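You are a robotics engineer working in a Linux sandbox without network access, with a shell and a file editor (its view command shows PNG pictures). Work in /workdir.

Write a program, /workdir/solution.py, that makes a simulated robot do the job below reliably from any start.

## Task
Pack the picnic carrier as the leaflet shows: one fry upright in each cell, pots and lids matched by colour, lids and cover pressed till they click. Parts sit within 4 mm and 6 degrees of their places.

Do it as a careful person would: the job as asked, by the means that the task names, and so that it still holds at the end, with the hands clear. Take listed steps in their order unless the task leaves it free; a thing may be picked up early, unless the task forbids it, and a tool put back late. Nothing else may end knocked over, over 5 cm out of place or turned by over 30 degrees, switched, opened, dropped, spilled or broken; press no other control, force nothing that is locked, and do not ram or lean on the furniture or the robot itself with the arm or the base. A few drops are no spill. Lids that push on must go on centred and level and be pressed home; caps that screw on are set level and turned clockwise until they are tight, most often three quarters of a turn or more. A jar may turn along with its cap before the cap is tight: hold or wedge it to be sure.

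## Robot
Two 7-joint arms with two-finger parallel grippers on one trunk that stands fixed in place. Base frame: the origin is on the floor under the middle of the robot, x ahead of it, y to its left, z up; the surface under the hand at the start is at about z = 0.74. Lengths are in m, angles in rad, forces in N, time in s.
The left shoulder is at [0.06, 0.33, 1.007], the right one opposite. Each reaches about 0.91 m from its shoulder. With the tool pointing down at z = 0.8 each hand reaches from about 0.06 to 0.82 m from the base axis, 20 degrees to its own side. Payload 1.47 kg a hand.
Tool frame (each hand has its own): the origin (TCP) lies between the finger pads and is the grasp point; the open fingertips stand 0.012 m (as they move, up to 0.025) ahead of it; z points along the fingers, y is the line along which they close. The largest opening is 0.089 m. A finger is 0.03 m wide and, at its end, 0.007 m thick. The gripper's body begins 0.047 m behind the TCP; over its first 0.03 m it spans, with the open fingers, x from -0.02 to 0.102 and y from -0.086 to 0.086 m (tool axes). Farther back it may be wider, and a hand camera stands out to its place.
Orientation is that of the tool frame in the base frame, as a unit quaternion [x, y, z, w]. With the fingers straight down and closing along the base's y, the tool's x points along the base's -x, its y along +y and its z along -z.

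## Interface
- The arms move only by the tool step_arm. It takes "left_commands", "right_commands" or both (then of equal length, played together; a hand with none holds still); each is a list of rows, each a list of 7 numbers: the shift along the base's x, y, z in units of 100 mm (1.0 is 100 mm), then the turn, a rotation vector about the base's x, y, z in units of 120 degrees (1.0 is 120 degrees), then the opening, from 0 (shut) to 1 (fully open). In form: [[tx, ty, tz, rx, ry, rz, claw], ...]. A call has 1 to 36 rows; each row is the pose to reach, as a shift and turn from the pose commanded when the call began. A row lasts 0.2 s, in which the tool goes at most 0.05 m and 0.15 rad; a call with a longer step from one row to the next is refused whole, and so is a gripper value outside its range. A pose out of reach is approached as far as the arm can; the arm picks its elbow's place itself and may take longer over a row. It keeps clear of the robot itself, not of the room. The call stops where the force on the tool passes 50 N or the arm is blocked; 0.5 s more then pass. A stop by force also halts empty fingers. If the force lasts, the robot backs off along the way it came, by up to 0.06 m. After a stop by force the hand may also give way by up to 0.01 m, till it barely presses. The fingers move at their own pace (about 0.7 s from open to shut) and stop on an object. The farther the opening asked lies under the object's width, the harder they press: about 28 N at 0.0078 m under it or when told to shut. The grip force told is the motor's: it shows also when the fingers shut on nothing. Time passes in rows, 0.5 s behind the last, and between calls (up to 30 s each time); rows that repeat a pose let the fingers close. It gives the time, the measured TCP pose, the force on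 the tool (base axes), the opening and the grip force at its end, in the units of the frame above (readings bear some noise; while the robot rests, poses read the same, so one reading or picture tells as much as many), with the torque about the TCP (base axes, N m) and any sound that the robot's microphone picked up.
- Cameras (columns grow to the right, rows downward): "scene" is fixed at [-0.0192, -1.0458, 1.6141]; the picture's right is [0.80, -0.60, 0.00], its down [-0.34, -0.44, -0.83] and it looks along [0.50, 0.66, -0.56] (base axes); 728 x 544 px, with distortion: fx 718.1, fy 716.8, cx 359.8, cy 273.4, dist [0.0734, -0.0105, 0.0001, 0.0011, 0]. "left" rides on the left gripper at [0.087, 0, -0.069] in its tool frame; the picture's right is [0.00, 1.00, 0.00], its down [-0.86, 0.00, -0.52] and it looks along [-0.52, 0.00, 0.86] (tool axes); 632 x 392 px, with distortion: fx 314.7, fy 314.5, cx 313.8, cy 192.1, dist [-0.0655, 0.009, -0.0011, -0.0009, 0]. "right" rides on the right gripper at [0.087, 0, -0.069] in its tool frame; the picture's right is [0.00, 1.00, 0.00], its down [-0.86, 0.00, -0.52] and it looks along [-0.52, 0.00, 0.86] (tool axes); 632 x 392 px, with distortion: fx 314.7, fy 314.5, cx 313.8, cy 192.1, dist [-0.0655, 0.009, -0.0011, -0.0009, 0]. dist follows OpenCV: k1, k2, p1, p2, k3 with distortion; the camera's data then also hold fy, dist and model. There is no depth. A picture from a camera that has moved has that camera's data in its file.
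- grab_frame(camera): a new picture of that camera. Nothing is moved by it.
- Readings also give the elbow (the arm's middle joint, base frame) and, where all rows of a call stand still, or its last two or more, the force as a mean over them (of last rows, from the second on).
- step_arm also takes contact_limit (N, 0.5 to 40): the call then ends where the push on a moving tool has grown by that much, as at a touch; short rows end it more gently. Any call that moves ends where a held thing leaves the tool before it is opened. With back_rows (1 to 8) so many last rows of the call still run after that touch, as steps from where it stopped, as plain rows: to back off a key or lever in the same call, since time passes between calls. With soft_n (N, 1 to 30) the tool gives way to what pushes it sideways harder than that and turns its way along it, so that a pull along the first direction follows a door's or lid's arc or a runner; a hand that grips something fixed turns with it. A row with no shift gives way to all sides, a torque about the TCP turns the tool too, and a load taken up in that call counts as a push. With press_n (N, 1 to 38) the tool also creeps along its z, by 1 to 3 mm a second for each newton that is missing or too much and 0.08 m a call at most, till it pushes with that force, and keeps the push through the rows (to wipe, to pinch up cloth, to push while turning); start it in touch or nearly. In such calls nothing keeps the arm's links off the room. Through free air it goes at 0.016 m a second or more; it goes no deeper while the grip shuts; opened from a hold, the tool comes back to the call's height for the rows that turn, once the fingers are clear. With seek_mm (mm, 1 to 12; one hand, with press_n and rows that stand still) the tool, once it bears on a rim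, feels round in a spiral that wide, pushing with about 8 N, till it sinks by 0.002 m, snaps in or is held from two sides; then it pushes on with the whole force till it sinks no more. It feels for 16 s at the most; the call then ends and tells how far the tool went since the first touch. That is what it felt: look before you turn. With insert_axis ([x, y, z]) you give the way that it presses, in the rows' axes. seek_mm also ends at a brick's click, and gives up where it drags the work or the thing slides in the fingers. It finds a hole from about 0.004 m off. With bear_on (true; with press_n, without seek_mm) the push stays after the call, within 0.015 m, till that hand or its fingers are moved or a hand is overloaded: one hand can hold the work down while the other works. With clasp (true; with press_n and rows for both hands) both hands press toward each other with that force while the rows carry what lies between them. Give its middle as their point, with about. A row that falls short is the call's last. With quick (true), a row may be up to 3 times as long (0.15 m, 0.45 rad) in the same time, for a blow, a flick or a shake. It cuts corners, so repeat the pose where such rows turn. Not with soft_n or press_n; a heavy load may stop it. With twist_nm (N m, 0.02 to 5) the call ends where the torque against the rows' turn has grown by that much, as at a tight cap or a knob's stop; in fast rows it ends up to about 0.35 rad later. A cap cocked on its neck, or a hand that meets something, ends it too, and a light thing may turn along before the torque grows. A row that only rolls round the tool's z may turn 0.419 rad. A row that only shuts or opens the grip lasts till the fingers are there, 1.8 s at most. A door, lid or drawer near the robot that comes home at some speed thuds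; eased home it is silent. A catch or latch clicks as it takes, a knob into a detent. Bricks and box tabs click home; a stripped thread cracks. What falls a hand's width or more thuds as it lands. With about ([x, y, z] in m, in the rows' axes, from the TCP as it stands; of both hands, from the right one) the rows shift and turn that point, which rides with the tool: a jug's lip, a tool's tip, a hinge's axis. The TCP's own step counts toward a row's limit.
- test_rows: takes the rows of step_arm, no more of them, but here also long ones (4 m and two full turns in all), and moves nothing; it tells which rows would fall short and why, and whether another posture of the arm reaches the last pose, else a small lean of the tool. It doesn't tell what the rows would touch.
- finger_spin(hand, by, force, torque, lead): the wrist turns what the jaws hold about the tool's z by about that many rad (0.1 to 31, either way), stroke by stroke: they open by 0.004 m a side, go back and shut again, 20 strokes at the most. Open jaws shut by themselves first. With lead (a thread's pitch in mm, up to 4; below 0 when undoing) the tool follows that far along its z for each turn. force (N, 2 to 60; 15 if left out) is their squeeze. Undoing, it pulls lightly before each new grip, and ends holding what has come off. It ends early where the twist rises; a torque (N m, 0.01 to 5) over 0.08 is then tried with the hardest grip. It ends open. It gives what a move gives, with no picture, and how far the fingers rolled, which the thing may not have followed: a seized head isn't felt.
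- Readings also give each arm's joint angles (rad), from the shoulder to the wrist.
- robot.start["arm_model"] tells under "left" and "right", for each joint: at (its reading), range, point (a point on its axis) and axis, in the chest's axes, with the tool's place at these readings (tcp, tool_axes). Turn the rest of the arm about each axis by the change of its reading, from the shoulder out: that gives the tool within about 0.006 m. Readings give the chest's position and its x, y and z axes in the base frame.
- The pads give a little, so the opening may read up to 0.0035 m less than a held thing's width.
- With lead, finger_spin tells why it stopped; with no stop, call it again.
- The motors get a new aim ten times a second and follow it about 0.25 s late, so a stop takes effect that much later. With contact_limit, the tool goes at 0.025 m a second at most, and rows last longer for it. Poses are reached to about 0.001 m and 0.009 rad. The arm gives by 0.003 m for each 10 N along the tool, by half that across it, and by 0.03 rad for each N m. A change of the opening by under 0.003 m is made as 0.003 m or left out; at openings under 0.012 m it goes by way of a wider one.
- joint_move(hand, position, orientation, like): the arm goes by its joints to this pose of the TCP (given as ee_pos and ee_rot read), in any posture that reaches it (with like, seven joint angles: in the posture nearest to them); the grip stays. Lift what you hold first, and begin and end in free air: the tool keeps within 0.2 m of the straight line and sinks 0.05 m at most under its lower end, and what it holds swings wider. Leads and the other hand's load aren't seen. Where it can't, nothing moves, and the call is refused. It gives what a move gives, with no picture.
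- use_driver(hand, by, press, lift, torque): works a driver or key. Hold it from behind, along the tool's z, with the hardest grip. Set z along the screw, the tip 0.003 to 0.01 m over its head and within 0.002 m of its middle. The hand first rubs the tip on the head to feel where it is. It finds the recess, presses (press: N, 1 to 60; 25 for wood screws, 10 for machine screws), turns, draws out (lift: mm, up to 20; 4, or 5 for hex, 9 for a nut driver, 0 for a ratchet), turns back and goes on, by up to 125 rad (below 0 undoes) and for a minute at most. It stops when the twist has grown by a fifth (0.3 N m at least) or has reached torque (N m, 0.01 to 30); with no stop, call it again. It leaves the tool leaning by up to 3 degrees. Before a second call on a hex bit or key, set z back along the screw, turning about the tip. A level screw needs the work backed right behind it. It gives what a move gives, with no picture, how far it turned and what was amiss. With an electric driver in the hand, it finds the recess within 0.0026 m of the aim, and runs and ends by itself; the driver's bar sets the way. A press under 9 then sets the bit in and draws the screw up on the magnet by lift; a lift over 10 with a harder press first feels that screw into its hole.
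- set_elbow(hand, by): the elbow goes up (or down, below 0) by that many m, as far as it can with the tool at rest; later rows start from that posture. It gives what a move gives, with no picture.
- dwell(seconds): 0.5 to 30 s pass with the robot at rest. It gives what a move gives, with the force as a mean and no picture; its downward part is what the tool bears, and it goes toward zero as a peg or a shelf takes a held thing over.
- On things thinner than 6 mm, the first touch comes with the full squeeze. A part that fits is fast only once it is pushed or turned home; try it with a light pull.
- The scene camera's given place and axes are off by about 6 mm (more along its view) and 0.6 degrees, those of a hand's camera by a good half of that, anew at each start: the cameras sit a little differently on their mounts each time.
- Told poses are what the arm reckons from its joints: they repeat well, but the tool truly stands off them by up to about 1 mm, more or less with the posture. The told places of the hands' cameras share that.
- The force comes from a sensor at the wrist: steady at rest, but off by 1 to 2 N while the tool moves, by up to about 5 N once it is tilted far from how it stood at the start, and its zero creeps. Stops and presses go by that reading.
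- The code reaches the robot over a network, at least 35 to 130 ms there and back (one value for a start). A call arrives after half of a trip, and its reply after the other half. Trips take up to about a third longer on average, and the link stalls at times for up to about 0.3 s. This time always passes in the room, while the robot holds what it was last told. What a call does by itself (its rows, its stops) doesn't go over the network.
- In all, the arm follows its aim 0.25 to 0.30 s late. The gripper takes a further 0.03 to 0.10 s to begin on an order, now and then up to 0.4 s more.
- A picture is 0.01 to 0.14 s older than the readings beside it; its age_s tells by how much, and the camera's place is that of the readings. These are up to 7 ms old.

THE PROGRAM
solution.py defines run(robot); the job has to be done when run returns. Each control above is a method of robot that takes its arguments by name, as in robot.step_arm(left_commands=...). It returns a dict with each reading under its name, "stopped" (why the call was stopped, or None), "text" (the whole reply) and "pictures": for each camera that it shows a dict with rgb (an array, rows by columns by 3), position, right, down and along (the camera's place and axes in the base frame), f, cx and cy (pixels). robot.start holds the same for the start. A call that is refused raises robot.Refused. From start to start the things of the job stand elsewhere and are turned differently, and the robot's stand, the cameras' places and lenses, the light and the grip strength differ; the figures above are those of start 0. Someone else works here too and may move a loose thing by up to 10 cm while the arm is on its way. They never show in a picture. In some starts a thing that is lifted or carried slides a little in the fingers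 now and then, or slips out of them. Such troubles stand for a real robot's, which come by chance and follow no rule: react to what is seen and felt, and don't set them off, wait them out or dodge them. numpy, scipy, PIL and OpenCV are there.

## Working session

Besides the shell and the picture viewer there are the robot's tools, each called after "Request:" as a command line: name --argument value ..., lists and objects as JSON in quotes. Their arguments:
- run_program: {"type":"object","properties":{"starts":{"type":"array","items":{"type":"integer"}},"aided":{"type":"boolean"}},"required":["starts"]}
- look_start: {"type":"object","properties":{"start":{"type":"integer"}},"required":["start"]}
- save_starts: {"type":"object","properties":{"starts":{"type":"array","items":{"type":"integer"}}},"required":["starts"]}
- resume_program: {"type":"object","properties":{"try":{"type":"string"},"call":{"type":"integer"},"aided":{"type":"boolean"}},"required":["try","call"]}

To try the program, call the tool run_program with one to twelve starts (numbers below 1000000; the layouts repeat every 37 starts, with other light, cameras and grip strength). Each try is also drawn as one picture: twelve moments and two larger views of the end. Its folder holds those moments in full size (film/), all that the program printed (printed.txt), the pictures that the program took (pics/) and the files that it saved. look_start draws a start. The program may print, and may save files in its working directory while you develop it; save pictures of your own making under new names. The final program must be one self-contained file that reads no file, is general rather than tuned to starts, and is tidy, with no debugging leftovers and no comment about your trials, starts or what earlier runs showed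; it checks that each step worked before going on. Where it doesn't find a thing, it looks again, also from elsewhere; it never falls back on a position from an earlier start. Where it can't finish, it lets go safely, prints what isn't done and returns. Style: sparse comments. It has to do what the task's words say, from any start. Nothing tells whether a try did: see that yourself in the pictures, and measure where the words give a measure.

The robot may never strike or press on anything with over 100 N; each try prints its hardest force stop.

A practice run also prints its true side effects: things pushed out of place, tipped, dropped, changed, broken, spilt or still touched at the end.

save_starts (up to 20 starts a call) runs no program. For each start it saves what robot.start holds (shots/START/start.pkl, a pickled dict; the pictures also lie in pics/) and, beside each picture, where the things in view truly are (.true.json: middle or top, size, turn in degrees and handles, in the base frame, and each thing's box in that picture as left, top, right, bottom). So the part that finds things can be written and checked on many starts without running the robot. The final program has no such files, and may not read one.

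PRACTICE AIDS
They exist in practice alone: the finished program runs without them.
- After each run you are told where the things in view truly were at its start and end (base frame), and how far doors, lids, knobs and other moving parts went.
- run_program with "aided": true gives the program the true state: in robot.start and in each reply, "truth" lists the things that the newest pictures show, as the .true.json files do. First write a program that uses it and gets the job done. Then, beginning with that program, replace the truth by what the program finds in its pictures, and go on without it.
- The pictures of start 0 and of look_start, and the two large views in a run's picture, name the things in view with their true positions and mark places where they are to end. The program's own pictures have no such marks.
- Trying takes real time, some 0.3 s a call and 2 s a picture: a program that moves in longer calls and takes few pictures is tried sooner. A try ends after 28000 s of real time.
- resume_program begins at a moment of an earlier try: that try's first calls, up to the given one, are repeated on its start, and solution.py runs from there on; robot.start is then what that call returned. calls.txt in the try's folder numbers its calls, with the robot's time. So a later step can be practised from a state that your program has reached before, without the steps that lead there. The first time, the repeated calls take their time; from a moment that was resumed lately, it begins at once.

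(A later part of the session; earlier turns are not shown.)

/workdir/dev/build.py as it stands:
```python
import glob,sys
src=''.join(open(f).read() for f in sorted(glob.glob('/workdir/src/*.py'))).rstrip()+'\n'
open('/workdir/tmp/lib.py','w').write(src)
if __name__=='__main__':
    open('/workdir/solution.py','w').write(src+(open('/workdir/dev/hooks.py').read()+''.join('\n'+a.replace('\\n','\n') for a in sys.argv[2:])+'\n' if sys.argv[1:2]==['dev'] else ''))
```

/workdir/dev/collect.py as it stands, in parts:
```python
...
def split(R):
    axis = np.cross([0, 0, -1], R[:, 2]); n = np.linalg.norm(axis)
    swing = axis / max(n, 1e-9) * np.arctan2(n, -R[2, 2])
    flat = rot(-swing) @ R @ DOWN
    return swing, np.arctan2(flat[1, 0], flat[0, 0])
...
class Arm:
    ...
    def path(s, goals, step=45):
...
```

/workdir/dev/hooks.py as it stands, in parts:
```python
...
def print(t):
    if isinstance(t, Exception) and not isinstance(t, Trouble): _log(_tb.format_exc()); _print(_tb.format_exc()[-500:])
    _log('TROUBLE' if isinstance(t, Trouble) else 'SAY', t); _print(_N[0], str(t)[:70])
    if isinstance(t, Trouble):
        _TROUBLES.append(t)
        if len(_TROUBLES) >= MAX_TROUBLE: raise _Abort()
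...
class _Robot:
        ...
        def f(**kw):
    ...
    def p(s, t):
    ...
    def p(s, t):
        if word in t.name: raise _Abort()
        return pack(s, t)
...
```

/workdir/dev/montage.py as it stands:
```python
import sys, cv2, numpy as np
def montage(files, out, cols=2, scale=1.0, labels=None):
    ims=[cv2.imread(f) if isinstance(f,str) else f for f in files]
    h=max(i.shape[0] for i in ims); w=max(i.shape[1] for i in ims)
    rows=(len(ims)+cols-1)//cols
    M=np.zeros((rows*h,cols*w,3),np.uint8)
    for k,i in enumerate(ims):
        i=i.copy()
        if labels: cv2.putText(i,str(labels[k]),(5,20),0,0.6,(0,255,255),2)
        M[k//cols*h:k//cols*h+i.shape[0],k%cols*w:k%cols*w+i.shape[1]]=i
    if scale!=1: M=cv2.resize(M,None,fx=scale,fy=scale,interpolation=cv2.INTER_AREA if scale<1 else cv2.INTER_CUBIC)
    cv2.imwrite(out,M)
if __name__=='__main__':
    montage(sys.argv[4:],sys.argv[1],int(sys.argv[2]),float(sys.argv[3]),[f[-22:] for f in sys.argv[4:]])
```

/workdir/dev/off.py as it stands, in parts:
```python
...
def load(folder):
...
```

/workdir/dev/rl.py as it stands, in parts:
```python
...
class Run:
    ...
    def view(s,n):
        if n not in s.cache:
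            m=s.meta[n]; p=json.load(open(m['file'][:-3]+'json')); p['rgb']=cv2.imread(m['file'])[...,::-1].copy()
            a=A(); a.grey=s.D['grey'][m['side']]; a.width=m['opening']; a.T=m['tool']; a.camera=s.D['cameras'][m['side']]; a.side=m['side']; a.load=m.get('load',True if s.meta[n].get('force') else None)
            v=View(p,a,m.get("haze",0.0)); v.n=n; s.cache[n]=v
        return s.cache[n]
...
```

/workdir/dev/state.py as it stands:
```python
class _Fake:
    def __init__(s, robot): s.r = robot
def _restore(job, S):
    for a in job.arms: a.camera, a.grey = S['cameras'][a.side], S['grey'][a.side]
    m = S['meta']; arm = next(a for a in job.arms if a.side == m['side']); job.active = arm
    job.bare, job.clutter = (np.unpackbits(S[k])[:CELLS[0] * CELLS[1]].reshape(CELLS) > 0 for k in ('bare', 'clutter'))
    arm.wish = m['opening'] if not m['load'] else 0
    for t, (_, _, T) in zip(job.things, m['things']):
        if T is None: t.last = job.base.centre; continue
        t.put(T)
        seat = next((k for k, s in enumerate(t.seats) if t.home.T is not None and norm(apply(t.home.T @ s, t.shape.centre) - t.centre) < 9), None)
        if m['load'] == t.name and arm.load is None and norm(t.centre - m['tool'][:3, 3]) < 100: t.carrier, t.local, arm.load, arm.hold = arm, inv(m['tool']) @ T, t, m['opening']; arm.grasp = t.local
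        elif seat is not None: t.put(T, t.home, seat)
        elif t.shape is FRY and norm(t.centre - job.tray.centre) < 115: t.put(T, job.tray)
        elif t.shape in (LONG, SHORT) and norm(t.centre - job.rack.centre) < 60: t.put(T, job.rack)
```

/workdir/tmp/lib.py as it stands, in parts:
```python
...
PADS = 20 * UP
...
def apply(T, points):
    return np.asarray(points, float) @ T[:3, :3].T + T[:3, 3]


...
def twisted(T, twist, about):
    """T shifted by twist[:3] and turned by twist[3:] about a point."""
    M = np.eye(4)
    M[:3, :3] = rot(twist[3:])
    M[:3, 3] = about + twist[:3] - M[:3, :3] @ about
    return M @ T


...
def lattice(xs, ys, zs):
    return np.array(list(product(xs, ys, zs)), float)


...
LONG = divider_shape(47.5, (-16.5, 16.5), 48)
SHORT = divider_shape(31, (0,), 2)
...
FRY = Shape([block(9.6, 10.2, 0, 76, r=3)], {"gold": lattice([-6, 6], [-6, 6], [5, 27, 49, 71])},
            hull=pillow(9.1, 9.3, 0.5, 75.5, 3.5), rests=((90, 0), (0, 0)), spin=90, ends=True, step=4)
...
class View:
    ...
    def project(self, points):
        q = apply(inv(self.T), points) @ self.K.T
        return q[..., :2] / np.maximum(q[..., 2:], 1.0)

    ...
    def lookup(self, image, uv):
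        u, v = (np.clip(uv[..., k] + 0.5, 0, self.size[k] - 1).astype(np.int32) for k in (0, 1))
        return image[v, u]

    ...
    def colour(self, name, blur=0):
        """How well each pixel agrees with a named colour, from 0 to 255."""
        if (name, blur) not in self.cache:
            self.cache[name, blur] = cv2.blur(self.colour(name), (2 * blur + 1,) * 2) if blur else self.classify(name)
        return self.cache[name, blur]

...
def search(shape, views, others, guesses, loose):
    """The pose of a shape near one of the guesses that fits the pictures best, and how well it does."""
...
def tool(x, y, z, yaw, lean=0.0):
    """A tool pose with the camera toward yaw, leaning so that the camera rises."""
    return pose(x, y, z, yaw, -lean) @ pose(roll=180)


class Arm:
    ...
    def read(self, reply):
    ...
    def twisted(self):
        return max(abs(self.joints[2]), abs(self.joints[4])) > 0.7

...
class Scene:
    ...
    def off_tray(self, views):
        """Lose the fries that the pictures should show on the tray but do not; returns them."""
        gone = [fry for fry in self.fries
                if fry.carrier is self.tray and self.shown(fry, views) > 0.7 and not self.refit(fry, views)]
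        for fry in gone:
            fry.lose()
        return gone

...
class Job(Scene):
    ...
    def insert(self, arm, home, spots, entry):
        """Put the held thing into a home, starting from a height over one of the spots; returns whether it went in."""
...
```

```bash
cd /workdir && cat > tmp/s3.py <<'E'
import sys; sys.path.insert(0,'/workdir/dev')
from rl import *
import re,collections
rows=[]
for r in sorted(glob.glob('/workdir/runs/03[0568]*')+glob.glob('/workdir/runs/040*')):
    D=pickle.load(open(r+'/dev.pkl','rb')); L=open(r+'/log.txt').read()
    for m in re.finditer(r'plan (\w+) cost \S+ w 19 pick\[\S+ lean (-?\d+)[^\n]* drop ([\d.]+)\][^\n]*\n(?:(?!plan|TROUBLE)[^\n])*?(?:\n(?:(?!plan|TROUBLE)[^\n])*?)*?\[(\d+) \d+s\]     step \w 2 \[([^\]]*)\][^\n]*\n[^\n]*took w ([\d.]+)',L):
        n=int(m[4]); p=np.array(m[5].split(),float); lean=float(m[2])
        fs=[f for f in D['fits'] if f['shape']=='FRY' and f['n']<n and f['who']=='refit']
        if not fs or n-fs[-1]['n']>12: continue
        T=fs[-1]['U']
        if abs(T[2,2])>.2: continue
        c=apply(T,FRY.centre); ax=T[:3,2]*np.sign(T[:2,2]@(c-p)[:2]); s=(c-p)@ax; h=p[2]-c[2]
        z=np.array([np.sin(np.radians(abs(lean))),-np.cos(np.radians(lean))]); x=np.array([-z[1],z[0]])
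        g=np.array([(a*x+b*z) for a in np.arange(-15,15.1,.5) for b in np.arange(0,25.1,.5)])+(-s,h)
        ins=(abs(g[:,0])<36)&(abs(g[:,1])<7)
        rest=L[m.end():]; e=re.search(r'left the fingers|insert (True|False)|PACK|plan',rest)
        sh=[float(v) for v in re.findall(r'descend short ([-\d.]+)',rest[:e.start()])]
        out='drop' if 'left' in e[0] else 'hit' if sh and max(sh)>15 else 'ok'
        rows.append((ins.sum()/4,-g[ins,0].mean() if ins.any() else 0,float(m[6]),out,r[14:],n,float(m[3])))
rows.sort()
A=np.array([r[0] for r in rows]); print(len(rows))
for a,b in (0,40),(40,60),(60,90),(90,130),(130,200),(200,999):
    k=[r for r in rows if a<=r[0]<b]; print(a,b,len(k),collections.Counter(r[3] for r in k))
for r in rows:
    if r[3]!='ok': print('%.0f lever %.0f w %.1f %s %s %d drop%d'%r)
E
python tmp/s3.py
```

```text
289
0 40 0 Counter()
40 60 0 Counter()
60 90 35 Counter({'ok': 32, 'drop': 3})
90 130 105 Counter({'ok': 101, 'drop': 3, 'hit': 1})
130 200 105 Counter({'ok': 101, 'hit': 2, 'drop': 2})
200 999 44 Counter({'ok': 43, 'drop': 1})
76 lever 32 w 18.3 drop 040_start292 678 drop8
86 lever 32 w 19.2 drop 035_start217 467 drop8
86 lever 32 w 17.1 drop 035_start206 643 drop8
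91 lever 32 w 17.1 drop 035_start206 462 drop8
114 lever 29 w 19.2 drop 036_start254 420 drop8
115 lever 31 w 19.9 drop 030_start152 465 drop8
122 lever 31 w 19.9 hit 036_start243 463 drop8
133 lever 30 w 19.9 hit 035_start209 433 drop0
135 lever 30 w 19.9 drop 040_start292 575 drop8
178 lever 29 w 20.2 drop 030_start181 369 drop0
183 lever 29 w 19.9 hit 038_start292 366 drop0
234 lever 18 w 20.3 drop 040_start292 718 drop0
```

```bash
cd /workdir && cat > tmp/p2.py <<'E'
import sys; sys.path.insert(0,'/workdir/dev')
from rl import *
import collections
def swing(view,L):
    """turn at which the gold run from the fingers ends"""
    turns=np.arange(-44,45,2); out=[]
    for t in turns:
        T=view.tool@twisted(L,np.radians([0,0,0,0,t,0]),PADS)
        uv=view.project(apply(T,FRY.hull)); top=uv[uv[:,1]<uv[:,1].min()+2].mean(0)
        g=lambda a,b: view.lookup(view.colour('gold'),top+lattice(np.arange(-5,6,2),np.arange(a,b),[0])[:,:2]).mean()/255
        out.append((g(2,9),g(-9,-2),top[1]))
    return turns,np.array(out)
rows=[]
for r in sorted(g for p in sys.argv[1].split(',') for g in glob.glob('/workdir/runs/%s*'%p)):
    R=Run(r)
    for f in R.fits:
        if f['who']!='grip' or f['shape']!='FRY': continue
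        m=R.meta[f['n']]; L=inv(m['tool'])@f['T']; c=apply(L,FRY.centre)
        if c[0]<0 or abs(L[2,2])>.95: continue
        v=R.view(f['n']); t,o=swing(v,L); R.cache.clear(); s=o[:,0]-o[:,1]
        near=abs(t)<=6
        rows.append((r[14:],f['n'],f['q'],t[s.argmax()],s.max(),s[near].max(),o[22,0],o[22,1],c))
pickle.dump(rows,open('tmp/p2_%s.pkl'%sys.argv[2],'wb'))
E
(python tmp/p2.py 035,038,040 a & python tmp/p2.py 036,030,022_start130,023_start21 b; wait); python - <<'E'
import pickle,numpy as np,collections
rows=sum((pickle.load(open('/workdir/tmp/p2_%s.pkl'%k,'rb')) for k in 'ab'),[])
print(len(rows),sorted(collections.Counter(r[3] for r in rows).items()))
print(np.percentile([r[6] for r in rows],[0,1,5,25,50]))
for r in rows:
    if abs(r[3])>6 and (r[4]-r[5]>.3 or r[6]<.4): print('%s %d q%.2f turn %d best %.2f near %.2f in0 %.2f out0 %.2f'%r[:8],r[8].round())
E
```

```text
377 [(np.int64(-44), 3), (np.int64(-42), 3), (np.int64(-40), 4), (np.int64(-38), 4), (np.int64(-36), 7), (np.int64(-34), 4), (np.int64(-32), 2), (np.int64(-28), 1), (np.int64(-26), 2), (np.int64(-24), 3), (np.int64(-20), 1), (np.int64(-18), 3), (np.int64(-16), 1), (np.int64(-14), 2), (np.int64(-12), 1), (np.int64(-10), 2), (np.int64(-8), 2), (np.int64(-4), 3), (np.int64(-2), 15), (np.int64(0), 30), (np.int64(2), 121), (np.int64(4), 67), (np.int64(6), 13), (np.int64(8), 4), (np.int64(10), 4), (np.int64(12), 7), (np.int64(14), 17), (np.int64(16), 6), (np.int64(18), 6), (np.int64(20), 5), (np.int64(22), 2), (np.int64(24), 3), (np.int64(26), 2), (np.int64(28), 4), (np.int64(32), 2), (np.int64(34), 2), (np.int64(36), 3), (np.int64(40), 3), (np.int64(42), 7), (np.int64(44), 6)]
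[0.         0.25359477 0.68059757 0.93146592 0.99467787]
035_start198 368 q0.72 turn 36 best 0.96 near 0.21 in0 0.98 out0 0.77 [21. -0. 39.]
035_start198 439 q0.66 turn 14 best 0.77 near 0.38 in0 0.98 out0 0.79 [12.  0. 50.]
035_start198 484 q0.33 turn 14 best 0.87 near 0.36 in0 0.98 out0 0.61 [ 9. -0. 50.]
035_start201 516 q0.58 turn 20 best 0.89 near 0.17 in0 0.75 out0 1.00 [24.  0. 47.]
035_start206 441 q0.66 turn -34 best 0.46 near 0.03 in0 1.00 out0 0.98 [18.  0. 41.]
035_start207 459 q0.64 turn 12 best 1.00 near 0.00 in0 1.00 out0 1.00 [ 9.  0. 49.]
035_start207 488 q0.77 turn 12 best 0.35 near 0.03 in0 0.99 out0 0.99 [24.  0. 46.]
035_start209 438 q0.44 turn 16 best 1.00 near 0.53 in0 0.62 out0 0.88 [ 6.  0. 48.]
035_start209 597 q0.63 turn 14 best 0.99 near 0.01 in0 1.00 out0 1.00 [12. -0. 49.]
035_start210 470 q0.69 turn 42 best 0.77 near 0.13 in0 1.00 out0 0.93 [13. -0. 45.]
035_start211 424 q0.61 turn 24 best 0.37 near 0.00 in0 1.00 out0 1.00 [18. -0. 45.]
035_start212 500 q0.52 turn 14 best 1.00 near 0.02 in0 0.98 out0 0.99 [ 9.  0. 50.]
035_start217 379 q0.78 turn -24 best 0.37 near 0.00 in0 1.00 out0 1.00 [21. -0. 39.]
035_start217 451 q0.75 turn 40 best 0.81 near 0.00 in0 1.00 out0 1.00 [24.  0. 47.]
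038_start263 494 q0.73 turn 12 best 0.99 near 0.05 in0 0.96 out0 0.99 [ 9. -0. 50.]
038_start271 433 q0.71 turn 18 best 0.79 near 0.23 in0 0.88 out0 0.65 [15.  0. 45.]
038_start271 460 q0.80 turn -18 best 0.49 near 0.01 in0 1.00 out0 1.00 [24. -0. 46.]
038_start271 483 q0.72 turn 14 best 0.86 near -0.00 in0 0.87 out0 1.00 [12.  0. 49.]
038_start277 490 q0.74 turn 40 best 0.49 near 0.00 in0 1.00 out0 1.00 [24. -0. 47.]
038_start280 394 q0.65 turn -36 best 0.64 near 0.22 in0 1.00 out0 0.77 [18.  0. 42.]
038_start280 489 q0.71 turn 14 best 0.94 near 0.05 in0 1.00 out0 1.00 [ 9.  0. 50.]
038_start283 404 q0.62 turn 16 best 0.75 near 0.29 in0 0.83 out0 0.88 [ 6. -0. 49.]
038_start283 533 q0.28 turn -14 best 0.67 near 0.00 in0 0.00 out0 0.00 [12. -0. 50.]
038_start287 499 q0.71 turn 14 best 0.98 near 0.01 in0 0.98 out0 0.98 [ 3.  0. 49.]
038_start291 440 q0.70 turn 14 best 1.00 near 0.01 in0 1.00 out0 1.00 [ 9. -0. 50.]
038_start291 463 q0.65 turn 12 best 1.00 near 0.00 in0 1.00 out0 1.00 [12. -0. 50.]
038_start292 372 q0.41 turn -20 best 1.00 near 0.00 in0 0.00 out0 0.00 [18.  0. 42.]
038_start295 450 q0.65 turn 12 best 0.83 near 0.17 in0 1.00 out0 1.00 [12.  0. 50.]
040_start292 477 q0.58 turn 12 best 0.94 near 0.07 in0 1.00 out0 0.99 [ 6.  0. 50.]
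040_start292 634 q0.58 turn 18 best 0.83 near 0.29 in0 0.83 out0 0.68 [12.  0. 45.]
022_start130 536 q0.53 turn 20 best 1.00 near 0.10 in0 1.00 out0 0.96 [ 3. -0. 45.]
023_start21 363 q0.47 turn 12 best 0.74 near 0.26 in0 0.65 out0 0.81 [ 6.  0. 51.]
030_start148 416 q0.70 turn -36 best 0.62 near 0.27 in0 1.00 out0 0.82 [18.  0. 42.]
030_start148 488 q0.62 turn 32 best 0.34 near 0.04 in0 1.00 out0 0.97 [24. -0. 46.]
030_start148 515 q0.73 turn 36 best 0.34 near 0.01 in0 0.92 out0 0.99 [12. -0. 49.]
030_start149 445 q0.53 turn 14 best 0.99 near 0.00 in0 0.99 out0 0.99 [ 6. -0. 47.]
030_start149 468 q0.54 turn 10 best 1.00 near 0.27 in0 1.00 out0 1.00 [ 9.  0. 49.]
030_start149 493 q0.57 turn 14 best 1.00 near 0.00 in0 1.00 out0 1.00 [ 6. -0. 49.]
030_start153 432 q0.56 turn 14 best 1.00 near 0.00 in0 1.00 out0 1.00 [12.  0. 48.]
030_start153 454 q0.62 turn 14 best 1.00 near 0.05 in0 1.00 out0 0.97 [13. -0. 49.]
030_start153 479 q0.61 turn 16 best 1.00 near 0.01 in0 0.99 out0 0.99 [ 6.  0. 49.]
030_start160 404 q0.67 turn -24 best 0.57 near 0.00 in0 0.90 out0 1.00 [15. -0. 49.]
030_start160 523 q0.59 turn 18 best 1.00 near 0.00 in0 1.00 out0 1.00 [ 6. -0. 49.]
030_start166 394 q0.58 turn 28 best 0.41 near 0.07 in0 1.00 out0 0.97 [15. -0. 36.]
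030_start166 510 q0.69 turn 42 best 0.54 near 0.00 in0 1.00 out0 1.00 [24.  0. 47.]
030_start181 682 q0.52 turn 14 best 0.97 near 0.30 in0 0.25 out0 0.73 [12.  0. 50.]
030_start184 424 q0.62 turn 18 best 1.00 near 0.48 in0 1.00 out0 0.95 [15.  0. 35.]
030_start184 472 q0.69 turn 14 best 1.00 near 0.00 in0 1.00 out0 1.00 [12.  0. 49.]
036_start226 500 q0.73 turn 42 best 0.67 near 0.22 in0 0.94 out0 0.76 [18. -0. 47.]
036_start234 389 q0.64 turn -24 best 0.40 near -0.00 in0 0.99 out0 1.00 [15. -0. 49.]
036_start240 412 q0.68 turn -40 best 0.42 near 0.02 in0 1.00 out0 1.00 [18.  0. 33.]
036_start243 381 q0.57 turn -32 best 0.71 near 0.15 in0 0.94 out0 0.82 [18.  0. 44.]
036_start243 469 q0.30 turn -10 best 0.91 near 0.25 in0 0.00 out0 0.77 [12.  0. 49.]
036_start245 422 q0.69 turn -36 best 0.87 near 0.39 in0 0.97 out0 0.59 [21.  0. 42.]
036_start245 539 q0.69 turn 44 best 0.50 near 0.01 in0 1.00 out0 1.00 [12. -0. 49.]
036_start250 434 q0.74 turn 14 best 1.00 near 0.20 in0 0.82 out0 0.78 [ 9.  0. 50.]
036_start250 533 q0.76 turn 16 best 1.00 near 0.00 in0 0.99 out0 1.00 [ 6. -0. 49.]
036_start252 429 q0.58 turn 34 best 0.95 near 0.00 in0 1.00 out0 1.00 [12.  0. 47.]
036_start253 394 q0.61 turn -40 best 0.54 near 0.00 in0 0.95 out0 1.00 [21.  0. 44.]
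036_start253 467 q0.68 turn 16 best 1.00 near 0.53 in0 1.00 out0 0.47 [12. -0. 49.]
036_start253 512 q0.64 turn 18 best 1.00 near 0.41 in0 0.97 out0 0.56 [13. -0. 49.]
036_start254 552 q0.67 turn 44 best 0.63 near 0.14 in0 0.72 out0 0.95 [15. -0. 45.]
036_start256 459 q0.71 turn 10 best 0.87 near 0.45 in0 1.00 out0 0.99 [11. -0. 51.]
```

```bash
cd /workdir
python dev/build.py dev 'MAX_TROUBLE=14'
```

```text
(no output)
```

Request:
run_program --starts '[340,369,345,357,351,336,354,259,260,261,264,265]'

```text
start 340: the program ran to its end; ended at 1083 s after 561 calls; force stops 0; side effects: none; picture: runs/041_start340/film.png
truly, at the start (base frame, m): carrier base middle [0.698, -0.093, 0.754], turned -85.0 degrees; mayonnaise pot middle [0.761, -0.34, 0.761], turned -102.0 degrees; horseradish pot middle [0.645, -0.376, 0.761], turned -102.0 degrees; mustard pot middle [0.665, -0.239, 0.761], turned -139.0 degrees; ice pack middle [0.627, 0.048, 0.771], turned -2.0 degrees; parmesan shaker middle [0.573, -0.174, 0.773], turned -28.0 degrees; fry holder middle [0.545, -0.052, 0.765], turned -102.0 degrees; long divider middle [0.825, 0.096, 0.771], turned -100.0 degrees; short divider middle [0.786, 0.103, 0.771], turned -100.0 degrees; short divider middle [0.746, 0.11, 0.771], turned -100.0 degrees; zucchini fry middle [0.605, 0.298, 0.762], turned -82.0 degrees; zucchini fry middle [0.609, 0.257, 0.762], turned -89.0 degrees; zucchini fry middle [0.613, 0.207, 0.762], turned -83.0 degrees; zucchini fry middle [0.712, 0.311, 0.762], turned -87.0 degrees; zucchini fry middle [0.717, 0.261, 0.762], turned -81.0 degrees; zucchini fry middle [0.72, 0.218, 0.762], turned -85.0 degrees
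truly, at the end (base frame, m): carrier base middle [0.616, -0.066, 0.754], turned -101.0 degrees; mayonnaise pot middle [0.663, -0.02, 0.767], turned -130.0 degrees; mustard pot middle [0.643, -0.127, 0.767], turned -150.0 degrees; ice pack middle [0.602, -0.12, 0.777], turned -101.0 degrees; parmesan shaker middle [0.566, -0.111, 0.779], turned -68.0 degrees; fry holder middle [0.595, -0.031, 0.771], turned 79.0 degrees; long divider middle [0.595, -0.03, 0.775], turned -101.0 degrees; short divider middle [0.598, -0.014, 0.775], turned -11.0 degrees; short divider middle [0.618, 0.103, 0.741], turned 137.0 degrees; zucchini fry middle [0.605, 0.298, 0.762], turned -82.0 degrees; zucchini fry middle [0.609, 0.257, 0.762], turned -89.0 degrees; zucchini fry middle [0.613, 0.207, 0.762], turned -83.0 degrees; zucchini fry middle [0.712, 0.311, 0.762], turned -87.0 degrees; zucchini fry middle [0.717, 0.261, 0.762], turned -81.0 degrees; zucchini fry middle [0.72, 0.218, 0.762], turned -85.0 degrees; white pot lid middle [0.663, -0.02, 0.786], turned -7.0 degrees
363 the base is not to be seen
376 the base is not to be seen
389 the base is not to be seen
402 the base is not to be seen
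404 the left arm did not get there. 
418 the base is not to be seen
420 the short divider left the fingers
500 the rack is not to be seen
515 the rack is not to be seen
532 the base is not to be seen
547 the base is not to be seen
561 not done: short divider, fry, fry, fry, fry, fry, fry, cover

start 369: the program ran to its end; ended at 1069 s after 562 calls; force stops 0; side effects: none; picture: runs/041_start369/film.png
truly, at the start (base frame, m): carrier base middle [0.654, 0.01, 0.754], turned -82.0 degrees; mayonnaise pot middle [0.653, -0.234, 0.761], turned -66.0 degrees; horseradish pot middle [0.657, -0.367, 0.761], turned -172.0 degrees; mustard pot middle [0.701, -0.144, 0.761], turned 19.0 degrees; ice pack middle [0.553, 0.321, 0.771], turned -88.0 degrees; parmesan shaker middle [0.609, -0.167, 0.773], turned -28.0 degrees; fry holder middle [0.622, 0.208, 0.765], turned 146.0 degrees; long divider middle [0.813, 0.176, 0.771], turned -101.0 degrees; short divider middle [0.774, 0.183, 0.771], turned -101.0 degrees; short divider middle [0.734, 0.191, 0.771], turned -101.0 degrees; zucchini fry middle [0.677, 0.437, 0.762], turned -96.0 degrees; zucchini fry middle [0.671, 0.396, 0.762], turned -103.0 degrees; zucchini fry middle [0.663, 0.346, 0.762], turned -97.0 degrees; zucchini fry middle [0.784, 0.423, 0.762], turned -101.0 degrees; zucchini fry middle [0.776, 0.373, 0.762], turned -95.0 degrees; zucchini fry middle [0.769, 0.331, 0.762], turned -99.0 degrees
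truly, at the end (base frame, m): carrier base middle [0.664, 0.015, 0.754], turned -82.0 degrees; mayonnaise pot middle [0.692, 0.074, 0.767], turned -43.0 degrees; horseradish pot middle [0.701, 0.02, 0.767], turned -135.0 degrees; mustard pot middle [0.709, -0.034, 0.767], turned 27.0 degrees; ice pack middle [0.668, -0.039, 0.777], turned -81.0 degrees; parmesan shaker middle [0.631, -0.044, 0.779], turned -18.0 degrees; fry holder middle [0.631, 0.039, 0.771], turned 99.0 degrees; long divider middle [0.632, 0.039, 0.775], turned -81.0 degrees; short divider middle [0.629, 0.055, 0.775], turned 9.0 degrees; short divider middle [0.633, 0.023, 0.775], turned -171.0 degrees; zucchini fry middle [0.615, 0.038, 0.788], turned 9.0 degrees; zucchini fry middle [0.643, 0.076, 0.788], turned 9.0 degrees; zucchini fry middle [0.648, 0.042, 0.788], turned 9.0 degrees; zucchini fry middle [0.621, 0.005, 0.788], turned 9.0 degrees; zucchini fry middle [0.611, 0.068, 0.788], turned 9.0 degrees; zucchini fry middle [0.652, 0.011, 0.788], turned 10.0 degrees
562 the carrier is packed

start 345: the program ran to its end; ended at 992 s after 550 calls; force stops 0; side effects: none; picture: runs/041_start345/film.png
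truly, at the start (base frame, m): carrier base middle [0.688, -0.094, 0.754], turned 167.0 degrees; mayonnaise pot middle [0.594, -0.365, 0.761], turned 52.0 degrees; horseradish pot middle [0.606, -0.447, 0.761], turned -79.0 degrees; mustard pot middle [0.638, -0.231, 0.761], turned -41.0 degrees; ice pack middle [0.581, 0.161, 0.771], turned 61.0 degrees; parmesan shaker middle [0.781, -0.231, 0.773], turned -122.0 degrees; fry holder middle [0.506, 0.003, 0.765], turned 130.0 degrees; long divider middle [0.748, 0.06, 0.771], turned -104.0 degrees; short divider middle [0.709, 0.07, 0.771], turned -104.0 degrees; short divider middle [0.67, 0.08, 0.771], turned -104.0 degrees; zucchini fry middle [0.704, 0.276, 0.762], turned -79.0 degrees; zucchini fry middle [0.71, 0.235, 0.762], turned -86.0 degrees; zucchini fry middle [0.717, 0.185, 0.762], turned -80.0 degrees; zucchini fry middle [0.81, 0.294, 0.762], turned -84.0 degrees; zucchini fry middle [0.817, 0.245, 0.762], turned -78.0 degrees; zucchini fry middle [0.823, 0.202, 0.762], turned -82.0 degrees
truly, at the end (base frame, m): carrier base middle [0.586, -0.045, 0.754], turned 167.0 degrees; mayonnaise pot middle [0.632, -0.094, 0.767], turned 68.0 degrees; horseradish pot middle [0.578, -0.081, 0.767], turned -107.0 degrees; mustard pot middle [0.524, -0.069, 0.767], turned -39.0 degrees; ice pack middle [0.535, -0.03, 0.777], turned 167.0 degrees; parmesan shaker middle [0.544, 0.007, 0.779], turned -105.0 degrees; fry holder middle [0.621, -0.025, 0.771], turned 167.0 degrees; long divider middle [0.621, -0.025, 0.775], turned 167.0 degrees; short divider middle [0.637, -0.029, 0.775], turned -103.0 degrees; short divider middle [0.605, -0.022, 0.775], turned -103.0 degrees; zucchini fry middle [0.592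, -0.003, 0.788], turned 167.0 degrees; zucchini fry middle [0.658, -0.016, 0.788], turned -13.0 degrees; zucchini fry middle [0.617, -0.041, 0.788], turned 167.0 degrees; zucchini fry middle [0.625, -0.008, 0.788], turned -13.0 degrees; zucchini fry middle [0.651, -0.047, 0.788], turned -13.0 degrees; zucchini fry middle [0.585, -0.033, 0.788], turned 167.0 degrees
550 the carrier is packed

start 357: the program ran to its end; ended at 1033 s after 548 calls; force stops 0; side effects: none; picture: runs/041_start357/film.png
truly, at the start (base frame, m): carrier base middle [0.683, -0.033, 0.754], turned -105.0 degrees; mayonnaise pot middle [0.609, -0.245, 0.761], turned 80.0 degrees; horseradish pot middle [0.594, -0.317, 0.761], turned 23.0 degrees; mustard pot middle [0.522, -0.087, 0.761], turned -59.0 degrees; ice pack middle [0.555, 0.094, 0.771], turned -82.0 degrees; parmesan shaker middle [0.474, -0.012, 0.773], turned 73.0 degrees; fry holder middle [0.572, 0.215, 0.765], turned 177.0 degrees; long divider middle [0.772, 0.185, 0.771], turned -97.0 degrees; short divider middle [0.732, 0.19, 0.771], turned -97.0 degrees; short divider middle [0.693, 0.194, 0.771], turned -97.0 degrees; zucchini fry middle [0.588, 0.419, 0.762], turned -80.0 degrees; zucchini fry middle [0.593, 0.378, 0.762], turned -87.0 degrees; zucchini fry middle [0.6, 0.328, 0.762], turned -81.0 degrees; zucchini fry middle [0.694, 0.436, 0.762], turned -85.0 degrees; zucchini fry middle [0.701, 0.387, 0.762], turned -79.0 degrees; zucchini fry middle [0.707, 0.344, 0.762], turned -83.0 degrees
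truly, at the end (base frame, m): carrier base middle [0.692, -0.029, 0.754], turned -105.0 degrees; horseradish pot middle [0.728, -0.039, 0.767], turned 52.0 degrees; mustard pot middle [0.714, -0.092, 0.767], turned -60.0 degrees; ice pack middle [0.676, -0.08, 0.777], turned -105.0 degrees; parmesan shaker middle [0.64, -0.07, 0.779], turned 58.0 degrees; fry holder middle [0.674, 0.007, 0.771], turned 75.0 degrees; long divider middle [0.674, 0.007, 0.775], turned -105.0 degrees; short divider middle [0.679, 0.022, 0.775], turned 165.0 degrees; short divider middle [0.67, -0.01, 0.775], turned 165.0 degrees; zucchini fry middle [0.69, 0.004, 0.788], turned -105.0 degrees; zucchini fry middle [0.699, 0.035, 0.788], turned -15.0 degrees; zucchini fry middle [0.658, 0.011, 0.788], turned -105.0 degrees; zucchini fry middle [0.666, 0.043, 0.788], turned -15.0 degrees; zucchini fry middle [0.681, -0.031, 0.788], turned -15.0 degrees; zucchini fry middle [0.649, -0.022, 0.788], turned -15.0 degrees; white pot lid middle [0.742, 0.015, 0.786], turned 142.0 degrees
277 the long divider left the fingers
548 the carrier is packed

start 351: the program ran to its end; ended at 1023 s after 573 calls; force stops 0; side effects: none; picture: runs/041_start351/film.png
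truly, at the start (base frame, m): carrier base middle [0.733, -0.097, 0.754], turned 161.0 degrees; mayonnaise pot middle [0.728, -0.336, 0.761], turned 10.0 degrees; horseradish pot middle [0.579, -0.514, 0.761], turned -106.0 degrees; mustard pot middle [0.665, -0.248, 0.761], turned -74.0 degrees; ice pack middle [0.528, 0.075, 0.771], turned 123.0 degrees; parmesan shaker middle [0.546, -0.149, 0.773], turned -78.0 degrees; fry holder middle [0.534, -0.048, 0.765], turned -101.0 degrees; long divider middle [0.775, 0.12, 0.771], turned -71.0 degrees; short divider middle [0.737, 0.106, 0.771], turned -71.0 degrees; short divider middle [0.699, 0.093, 0.771], turned -71.0 degrees; zucchini fry middle [0.618, 0.324, 0.762], turned -88.0 degrees; zucchini fry middle [0.618, 0.282, 0.762], turned -95.0 degrees; zucchini fry middle [0.617, 0.232, 0.762], turned -89.0 degrees; zucchini fry middle [0.726, 0.326, 0.762], turned -93.0 degrees; zucchini fry middle [0.725, 0.276, 0.762], turned -87.0 degrees; zucchini fry middle [0.725, 0.232, 0.762], turned -91.0 degrees
truly, at the end (base frame, m): carrier base middle [0.587, -0.029, 0.754], turned 162.0 degrees; mayonnaise pot middle [0.628, -0.081, 0.767], turned -23.0 degrees; horseradish pot middle [0.576, -0.064, 0.767], turned -65.0 degrees; mustard pot middle [0.523, -0.047, 0.767], turned -47.0 degrees; ice pack middle [0.538, -0.01, 0.777], turned 162.0 degrees; parmesan shaker middle [0.55, 0.026, 0.779], turned -67.0 degrees; fry holder middle [0.623, -0.012, 0.771], turned -18.0 degrees; long divider middle [0.622, -0.012, 0.775], turned -18.0 degrees; short divider middle [0.607, -0.007, 0.775], turned -108.0 degrees; short divider middle [0.638, -0.017, 0.775], turned -108.0 degrees; zucchini fry middle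 [0.598, 0.015, 0.788], turned -18.0 degrees; zucchini fry middle [0.66, -0.005, 0.788], turned -19.0 degrees; zucchini fry middle [0.629, 0.003, 0.788], turned -19.0 degrees; zucchini fry middle [0.587, -0.018, 0.788], turned 162.0 degrees; zucchini fry middle [0.65, -0.039, 0.788], turned -18.0 degrees; zucchini fry middle [0.618, -0.03, 0.788], turned -18.0 degrees
186 the grip on the yellow lid missed
573 the carrier is packed

start 336: the program ran to its end; ended at 1050 s after 585 calls; force stops 0; side effects: none; picture: runs/041_start336/film.png
truly, at the start (base frame, m): carrier base middle [0.616, -0.156, 0.754], turned 92.0 degrees; mayonnaise pot middle [0.654, -0.322, 0.761], turned -116.0 degrees; horseradish pot middle [0.567, -0.413, 0.761], turned -156.0 degrees; mustard pot middle [0.537, -0.33, 0.761], turned 54.0 degrees; ice pack middle [0.435, 0.256, 0.771], turned -94.0 degrees; parmesan shaker middle [0.567, -0.512, 0.773], turned 30.0 degrees; fry holder middle [0.463, 0.064, 0.765], turned -135.0 degrees; long divider middle [0.642, 0.079, 0.771], turned -87.0 degrees; short divider middle [0.602, 0.077, 0.771], turned -87.0 degrees; short divider middle [0.562, 0.075, 0.771], turned -87.0 degrees; zucchini fry middle [0.596, 0.281, 0.762], turned -68.0 degrees; zucchini fry middle [0.609, 0.242, 0.762], turned -75.0 degrees; zucchini fry middle [0.626, 0.194, 0.762], turned -69.0 degrees; zucchini fry middle [0.697, 0.319, 0.762], turned -73.0 degrees; zucchini fry middle [0.713, 0.272, 0.762], turned -67.0 degrees; zucchini fry middle [0.727, 0.231, 0.762], turned -71.0 degrees
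truly, at the end (base frame, m): carrier base middle [0.504, -0.106, 0.754], turned 92.0 degrees; mayonnaise pot middle [0.47, -0.162, 0.767], turned -114.0 degrees; ice pack middle [0.506, -0.053, 0.777], turned 92.0 degrees; parmesan shaker middle [0.544, -0.051, 0.779], turned 76.0 degrees; fry holder middle [0.534, -0.134, 0.771], turned -88.0 degrees; long divider middle [0.534, -0.134, 0.775], turned -88.0 degrees; short divider middle [0.535, -0.15, 0.775], turned -178.0 degrees; short divider middle [0.533, -0.117, 0.775], turned -178.0 degrees; zucchini fry middle [0.549, -0.133, 0.788], turned -88.0 degrees; zucchini fry middle [0.552, -0.168, 0.788], turned -177.0 degrees; zucchini fry middle [0.549, -0.101, 0.788], turned 2.0 degrees; zucchini fry middle [0.516, -0.103, 0.788], turned 2.0 degrees; zucchini fry middle [0.516, -0.168, 0.788], turned -87.0 degrees; zucchini fry middle [0.517, -0.135, 0.788], turned -179.0 degrees; white pot lid middle [0.47, -0.162, 0.786], turned -36.0 degrees; purple pot lid middle [0.467, -0.108, 0.786], turned -49.0 degrees
585 the carrier is packed

start 354: the program ran to its end; ended at 1021 s after 570 calls; force stops 0; side effects: none; picture: runs/041_start354/film.png
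truly, at the start (base frame, m): carrier base middle [0.654, -0.04, 0.754], turned 93.0 degrees; mayonnaise pot middle [0.567, -0.188, 0.761], turned 28.0 degrees; horseradish pot middle [0.539, -0.276, 0.761], turned -30.0 degrees; mustard pot middle [0.525, 0.031, 0.761], turned -14.0 degrees; ice pack middle [0.497, 0.289, 0.771], turned 167.0 degrees; parmesan shaker middle [0.634, 0.091, 0.773], turned -90.0 degrees; fry holder middle [0.476, 0.199, 0.765], turned -7.0 degrees; long divider middle [0.663, 0.22, 0.771], turned -73.0 degrees; short divider middle [0.625, 0.208, 0.771], turned -73.0 degrees; short divider middle [0.586, 0.196, 0.771], turned -73.0 degrees; zucchini fry middle [0.632, 0.468, 0.762], turned -83.0 degrees; zucchini fry middle [0.635, 0.427, 0.762], turned -90.0 degrees; zucchini fry middle [0.639, 0.377, 0.762], turned -84.0 degrees; zucchini fry middle [0.74, 0.479, 0.762], turned -88.0 degrees; zucchini fry middle [0.743, 0.429, 0.762], turned -82.0 degrees; zucchini fry middle [0.746, 0.385, 0.762], turned -86.0 degrees
truly, at the end (base frame, m): carrier base middle [0.607, 0.02, 0.754], turned 94.0 degrees; mayonnaise pot middle [0.574, -0.037, 0.767], turned 32.0 degrees; ice pack middle [0.608, 0.073, 0.777], turned 94.0 degrees; parmesan shaker middle [0.646, 0.076, 0.779], turned -116.0 degrees; fry holder middle [0.637, -0.008, 0.771], turned 93.0 degrees; long divider middle [0.638, -0.008, 0.775], turned -87.0 degrees; short divider middle [0.637, 0.009, 0.775], turned 4.0 degrees; short divider middle [0.638, -0.024, 0.775], turned 3.0 degrees; zucchini fry middle [0.654, -0.007, 0.788], turned 4.0 degrees; zucchini fry middle [0.652, 0.028, 0.788], turned 3.0 degrees; zucchini fry middle [0.619, 0.023, 0.788], turned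 3.0 degrees; zucchini fry middle [0.623, -0.042, 0.788], turned 94.0 degrees; zucchini fry middle [0.621, -0.01, 0.788], turned 3.0 degrees; zucchini fry middle [0.657, -0.04, 0.788], turned 4.0 degrees; white pot lid middle [0.574, -0.037, 0.786], turned 173.0 degrees; purple pot lid middle [0.57, 0.017, 0.786], turned -29.0 degrees
399 the left arm did not get there. 
570 the carrier is packed

start 259: the program ran to its end; ended at 990 s after 551 calls; force stops 0; side effects: none; picture: runs/041_start259/film.png
truly, at the start (base frame, m): carrier base middle [0.651, 0.017, 0.754], turned 90.0 degrees; mayonnaise pot middle [0.499, -0.277, 0.761], turned -90.0 degrees; horseradish pot middle [0.567, -0.292, 0.761], turned -140.0 degrees; mustard pot middle [0.537, -0.12, 0.761], turned -112.0 degrees; ice pack middle [0.475, 0.304, 0.771], turned 134.0 degrees; parmesan shaker middle [0.659, -0.137, 0.773], turned 143.0 degrees; fry holder middle [0.492, 0.139, 0.765], turned 144.0 degrees; long divider middle [0.728, 0.172, 0.771], turned -104.0 degrees; short divider middle [0.69, 0.182, 0.771], turned -104.0 degrees; short divider middle [0.651, 0.191, 0.771], turned -104.0 degrees; zucchini fry middle [0.6, 0.409, 0.762], turned -72.0 degrees; zucchini fry middle [0.611, 0.369, 0.762], turned -79.0 degrees; zucchini fry middle [0.623, 0.32, 0.762], turned -73.0 degrees; zucchini fry middle [0.704, 0.44, 0.762], turned -77.0 degrees; zucchini fry middle [0.716, 0.391, 0.762], turned -71.0 degrees; zucchini fry middle [0.727, 0.349, 0.762], turned -75.0 degrees
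truly, at the end (base frame, m): carrier base middle [0.612, 0.026, 0.754], turned 89.0 degrees; mayonnaise pot middle [0.574, -0.029, 0.767], turned -77.0 degrees; horseradish pot middle [0.575, 0.026, 0.767], turned -110.0 degrees; mustard pot middle [0.576, 0.081, 0.767], turned -98.0 degrees; ice pack middle [0.617, 0.079, 0.777], turned 89.0 degrees; parmesan shaker middle [0.654, 0.079, 0.779], turned 113.0 degrees; fry holder middle [0.638, -0.004, 0.771], turned 89.0 degrees; long divider middle [0.638, -0.003, 0.775], turned -91.0 degrees; short divider middle [0.638, 0.013, 0.775], turned -1.0 degrees; short divider middle [0.638, -0.02, 0.775], turned 179.0 degrees; zucchini fry middle [0.655, -0.006, 0.788], turned -91.0 degrees; zucchini fry middle [0.655, 0.029, 0.788], turned -2.0 degrees; zucchini fry middle [0.655, -0.039, 0.788], turned 178.0 degrees; zucchini fry middle [0.621, -0.004, 0.788], turned 88.0 degrees; zucchini fry middle [0.623, 0.029, 0.788], turned -1.0 degrees; zucchini fry middle [0.623, -0.038, 0.788], turned 90.0 degrees
551 the carrier is packed

start 260: the program ran to its end; ended at 934 s after 520 calls; force stops 0; side effects: none; picture: runs/041_start260/film.png
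truly, at the start (base frame, m): carrier base middle [0.533, -0.049, 0.754], turned -98.0 degrees; mayonnaise pot middle [0.424, -0.294, 0.761], turned -79.0 degrees; horseradish pot middle [0.43, -0.433, 0.761], turned -113.0 degrees; mustard pot middle [0.567, -0.209, 0.761], turned -85.0 degrees; ice pack middle [0.362, 0.225, 0.771], turned -64.0 degrees; parmesan shaker middle [0.38, -0.141, 0.773], turned 112.0 degrees; fry holder middle [0.37, 0.042, 0.765], turned -118.0 degrees; long divider middle [0.555, 0.118, 0.771], turned -89.0 degrees; short divider middle [0.515, 0.117, 0.771], turned -89.0 degrees; short divider middle [0.475, 0.117, 0.771], turned -89.0 degrees; zucchini fry middle [0.562, 0.342, 0.762], turned -77.0 degrees; zucchini fry middle [0.569, 0.302, 0.762], turned -84.0 degrees; zucchini fry middle [0.577, 0.252, 0.762], turned -78.0 degrees; zucchini fry middle [0.668, 0.364, 0.762], turned -82.0 degrees; zucchini fry middle [0.676, 0.314, 0.762], turned -76.0 degrees; zucchini fry middle [0.683, 0.272, 0.762], turned -80.0 degrees
truly, at the end (base frame, m): carrier base middle [0.539, -0.047, 0.754], turned -98.0 degrees; horseradish pot middle [0.575, -0.052, 0.767], turned -76.0 degrees; mustard pot middle [0.568, -0.107, 0.767], turned -78.0 degrees; ice pack middle [0.528, -0.101, 0.777], turned -98.0 degrees; parmesan shaker middle [0.491, -0.095, 0.779], turned 118.0 degrees; fry holder middle [0.516, -0.015, 0.771], turned 82.0 degrees; long divider middle [0.516, -0.015, 0.775], turned -98.0 degrees; short divider middle [0.518, 0.002, 0.775], turned -8.0 degrees; short divider middle [0.514, -0.031, 0.775], turned -8.0 degrees; zucchini fry middle [0.533, -0.016, 0.788], turned -98.0 degrees; zucchini fry middle [0.5,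 -0.011, 0.788], turned -98.0 degrees; zucchini fry middle [0.503, 0.022, 0.788], turned 172.0 degrees; zucchini fry middle [0.495, -0.046, 0.788], turned 172.0 degrees; zucchini fry middle [0.536, 0.018, 0.788], turned -7.0 degrees; zucchini fry middle [0.526, -0.049, 0.788], turned -97.0 degrees; white pot lid middle [0.583, 0.002, 0.786], turned 55.0 degrees
520 the carrier is packed

start 261: the program ran to its end; ended at 954 s after 524 calls; force stops 0; side effects: none; picture: runs/041_start261/film.png
truly, at the start (base frame, m): carrier base middle [0.658, -0.049, 0.754], turned -92.0 degrees; mayonnaise pot middle [0.558, -0.229, 0.761], turned -69.0 degrees; horseradish pot middle [0.633, -0.357, 0.761], turned 52.0 degrees; mustard pot middle [0.793, -0.079, 0.761], turned 96.0 degrees; ice pack middle [0.476, 0.244, 0.771], turned -135.0 degrees; parmesan shaker middle [0.788, -0.015, 0.773], turned -127.0 degrees; fry holder middle [0.51, 0.095, 0.765], turned 122.0 degrees; long divider middle [0.691, 0.142, 0.771], turned -90.0 degrees; short divider middle [0.651, 0.142, 0.771], turned -90.0 degrees; short divider middle [0.611, 0.142, 0.771], turned -90.0 degrees; zucchini fry middle [0.622, 0.388, 0.762], turned -100.0 degrees; zucchini fry middle [0.613, 0.348, 0.762], turned -107.0 degrees; zucchini fry middle [0.602, 0.299, 0.762], turned -101.0 degrees; zucchini fry middle [0.728, 0.367, 0.762], turned -105.0 degrees; zucchini fry middle [0.717, 0.318, 0.762], turned -99.0 degrees; zucchini fry middle [0.707, 0.276, 0.762], turned -103.0 degrees
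truly, at the end (base frame, m): carrier base middle [0.664, -0.047, 0.754], turned -92.0 degrees; horseradish pot middle [0.7, -0.049, 0.767], turned 95.0 degrees; mustard pot middle [0.699, -0.104, 0.767], turned 108.0 degrees; ice pack middle [0.658, -0.101, 0.777], turned 88.0 degrees; parmesan shaker middle [0.621, -0.1, 0.779], turned -129.0 degrees; fry holder middle [0.639, -0.017, 0.771], turned 88.0 degrees; long divider middle [0.639, -0.017, 0.775], turned -92.0 degrees; short divider middle [0.639, -0.001, 0.775], turned -2.0 degrees; short divider middle [0.639, -0.033, 0.775], turned -2.0 degrees; zucchini fry middle [0.656, 0.016, 0.788], turned -2.0 degrees; zucchini fry middle [0.623, -0.017, 0.788], turned -92.0 degrees; zucchini fry middle [0.655, -0.018, 0.788], turned -3.0 degrees; zucchini fry middle [0.618, -0.049, 0.788], turned 87.0 degrees; zucchini fry middle [0.653, -0.051, 0.788], turned -2.0 degrees; zucchini fry middle [0.623, 0.016, 0.788], turned -2.0 degrees; white pot lid middle [0.703, 0.006, 0.786], turned -22.0 degrees
524 the carrier is packed

start 264: the program ran to its end; ended at 1155 s after 621 calls; force stops 0; side effects: none; picture: runs/041_start264/film.png
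truly, at the start (base frame, m): carrier base middle [0.523, 0.013, 0.754], turned 19.0 degrees; mayonnaise pot middle [0.646, -0.154, 0.761], turned -72.0 degrees; horseradish pot middle [0.557, -0.277, 0.761], turned -35.0 degrees; mustard pot middle [0.58, -0.172, 0.761], turned -94.0 degrees; ice pack middle [0.459, 0.31, 0.771], turned 1.0 degrees; parmesan shaker middle [0.671, 0.012, 0.773], turned -22.0 degrees; fry holder middle [0.455, 0.178, 0.765], turned -94.0 degrees; long divider middle [0.648, 0.201, 0.771], turned -92.0 degrees; short divider middle [0.608, 0.203, 0.771], turned -92.0 degrees; short divider middle [0.568, 0.204, 0.771], turned -92.0 degrees; zucchini fry middle [0.643, 0.41, 0.762], turned -94.0 degrees; zucchini fry middle [0.638, 0.369, 0.762], turned -101.0 degrees; zucchini fry middle [0.631, 0.319, 0.762], turned -95.0 degrees; zucchini fry middle [0.751, 0.399, 0.762], turned -99.0 degrees; zucchini fry middle [0.744, 0.35, 0.762], turned -93.0 degrees; zucchini fry middle [0.739, 0.307, 0.762], turned -97.0 degrees
truly, at the end (base frame, m): carrier base middle [0.529, 0.018, 0.754], turned 18.0 degrees; mustard pot middle [0.57, 0.07, 0.767], turned -78.0 degrees; ice pack middle [0.581, 0.031, 0.777], turned 18.0 degrees; parmesan shaker middle [0.593, -0.003, 0.779], turned -18.0 degrees; fry holder middle [0.51, -0.018, 0.771], turned -161.0 degrees; long divider middle [0.51, -0.018, 0.775], turned 19.0 degrees; short divider middle [0.495, -0.023, 0.775], turned 109.0 degrees; short divider middle [0.526, -0.013, 0.775], turned -71.0 degrees; zucchini fry middle [0.536, 0.009, 0.788], turned -72.0 degrees; zucchini fry middle [0.482, -0.046, 0.788], turned 108.0 degrees; zucchini fry middle [0.506, -0.004, 0.788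], turned -161.0 degrees; zucchini fry middle [0.515, -0.033, 0.788], turned 109.0 degrees; zucchini fry middle [0.473, -0.013, 0.788], turned -162.0 degrees; zucchini fry middle [0.544, -0.024, 0.788], turned -72.0 degrees; white pot lid middle [0.464, 0.035, 0.786], turned -125.0 degrees; purple pot lid middle [0.517, 0.053, 0.786], turned -165.0 degrees
621 the carrier is packed

start 265: the program ran to its end; ended at 997 s after 557 calls; force stops 0; side effects: none; picture: runs/041_start265/film.png
truly, at the start (base frame, m): carrier base middle [0.635, -0.004, 0.754], turned -9.0 degrees; mayonnaise pot middle [0.512, -0.293, 0.761], turned -147.0 degrees; horseradish pot middle [0.593, -0.262, 0.761], turned 162.0 degrees; mustard pot middle [0.72, -0.138, 0.761], turned -88.0 degrees; ice pack middle [0.445, 0.277, 0.771], turned -112.0 degrees; parmesan shaker middle [0.492, -0.021, 0.773], turned 41.0 degrees; fry holder middle [0.451, 0.136, 0.765], turned -149.0 degrees; long divider middle [0.737, 0.162, 0.771], turned -87.0 degrees; short divider middle [0.697, 0.16, 0.771], turned -87.0 degrees; short divider middle [0.657, 0.158, 0.771], turned -87.0 degrees; zucchini fry middle [0.605, 0.443, 0.762], turned -88.0 degrees; zucchini fry middle [0.604, 0.402, 0.762], turned -95.0 degrees; zucchini fry middle [0.604, 0.352, 0.762], turned -89.0 degrees; zucchini fry middle [0.713, 0.445, 0.762], turned -93.0 degrees; zucchini fry middle [0.712, 0.395, 0.762], turned -87.0 degrees; zucchini fry middle [0.712, 0.352, 0.762], turned -91.0 degrees
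truly, at the end (base frame, m): carrier base middle [0.644, 0.002, 0.754], turned -9.0 degrees; mustard pot middle [0.704, 0.03, 0.767], turned -172.0 degrees; ice pack middle [0.697, -0.011, 0.777], turned -10.0 degrees; parmesan shaker middle [0.691, -0.047, 0.779], turned 32.0 degrees; fry holder middle [0.611, -0.022, 0.771], turned 171.0 degrees; long divider middle [0.611, -0.022, 0.775], turned 171.0 degrees; short divider middle [0.627, -0.025, 0.775], turned -99.0 degrees; short divider middle [0.594, -0.02, 0.775], turned -99.0 degrees; zucchini fry middle [0.575, -0.034, 0.788], turned 171.0 degrees; zucchini fry middle [0.58, 0.0, 0.788], turned -99.0 degrees; zucchini fry middle [0.613, -0.006, 0.788], turned -9.0 degrees; zucchini fry middle [0.608, -0.037, 0.788], turned -10.0 degrees; zucchini fry middle [0.646, -0.011, 0.788], turned -8.0 degrees; zucchini fry middle [0.641, -0.044, 0.788], turned -8.0 degrees; white pot lid middle [0.596, 0.047, 0.786], turned 35.0 degrees; purple pot lid middle [0.649, 0.038, 0.786], turned 147.0 degrees
557 the carrier is packed
```

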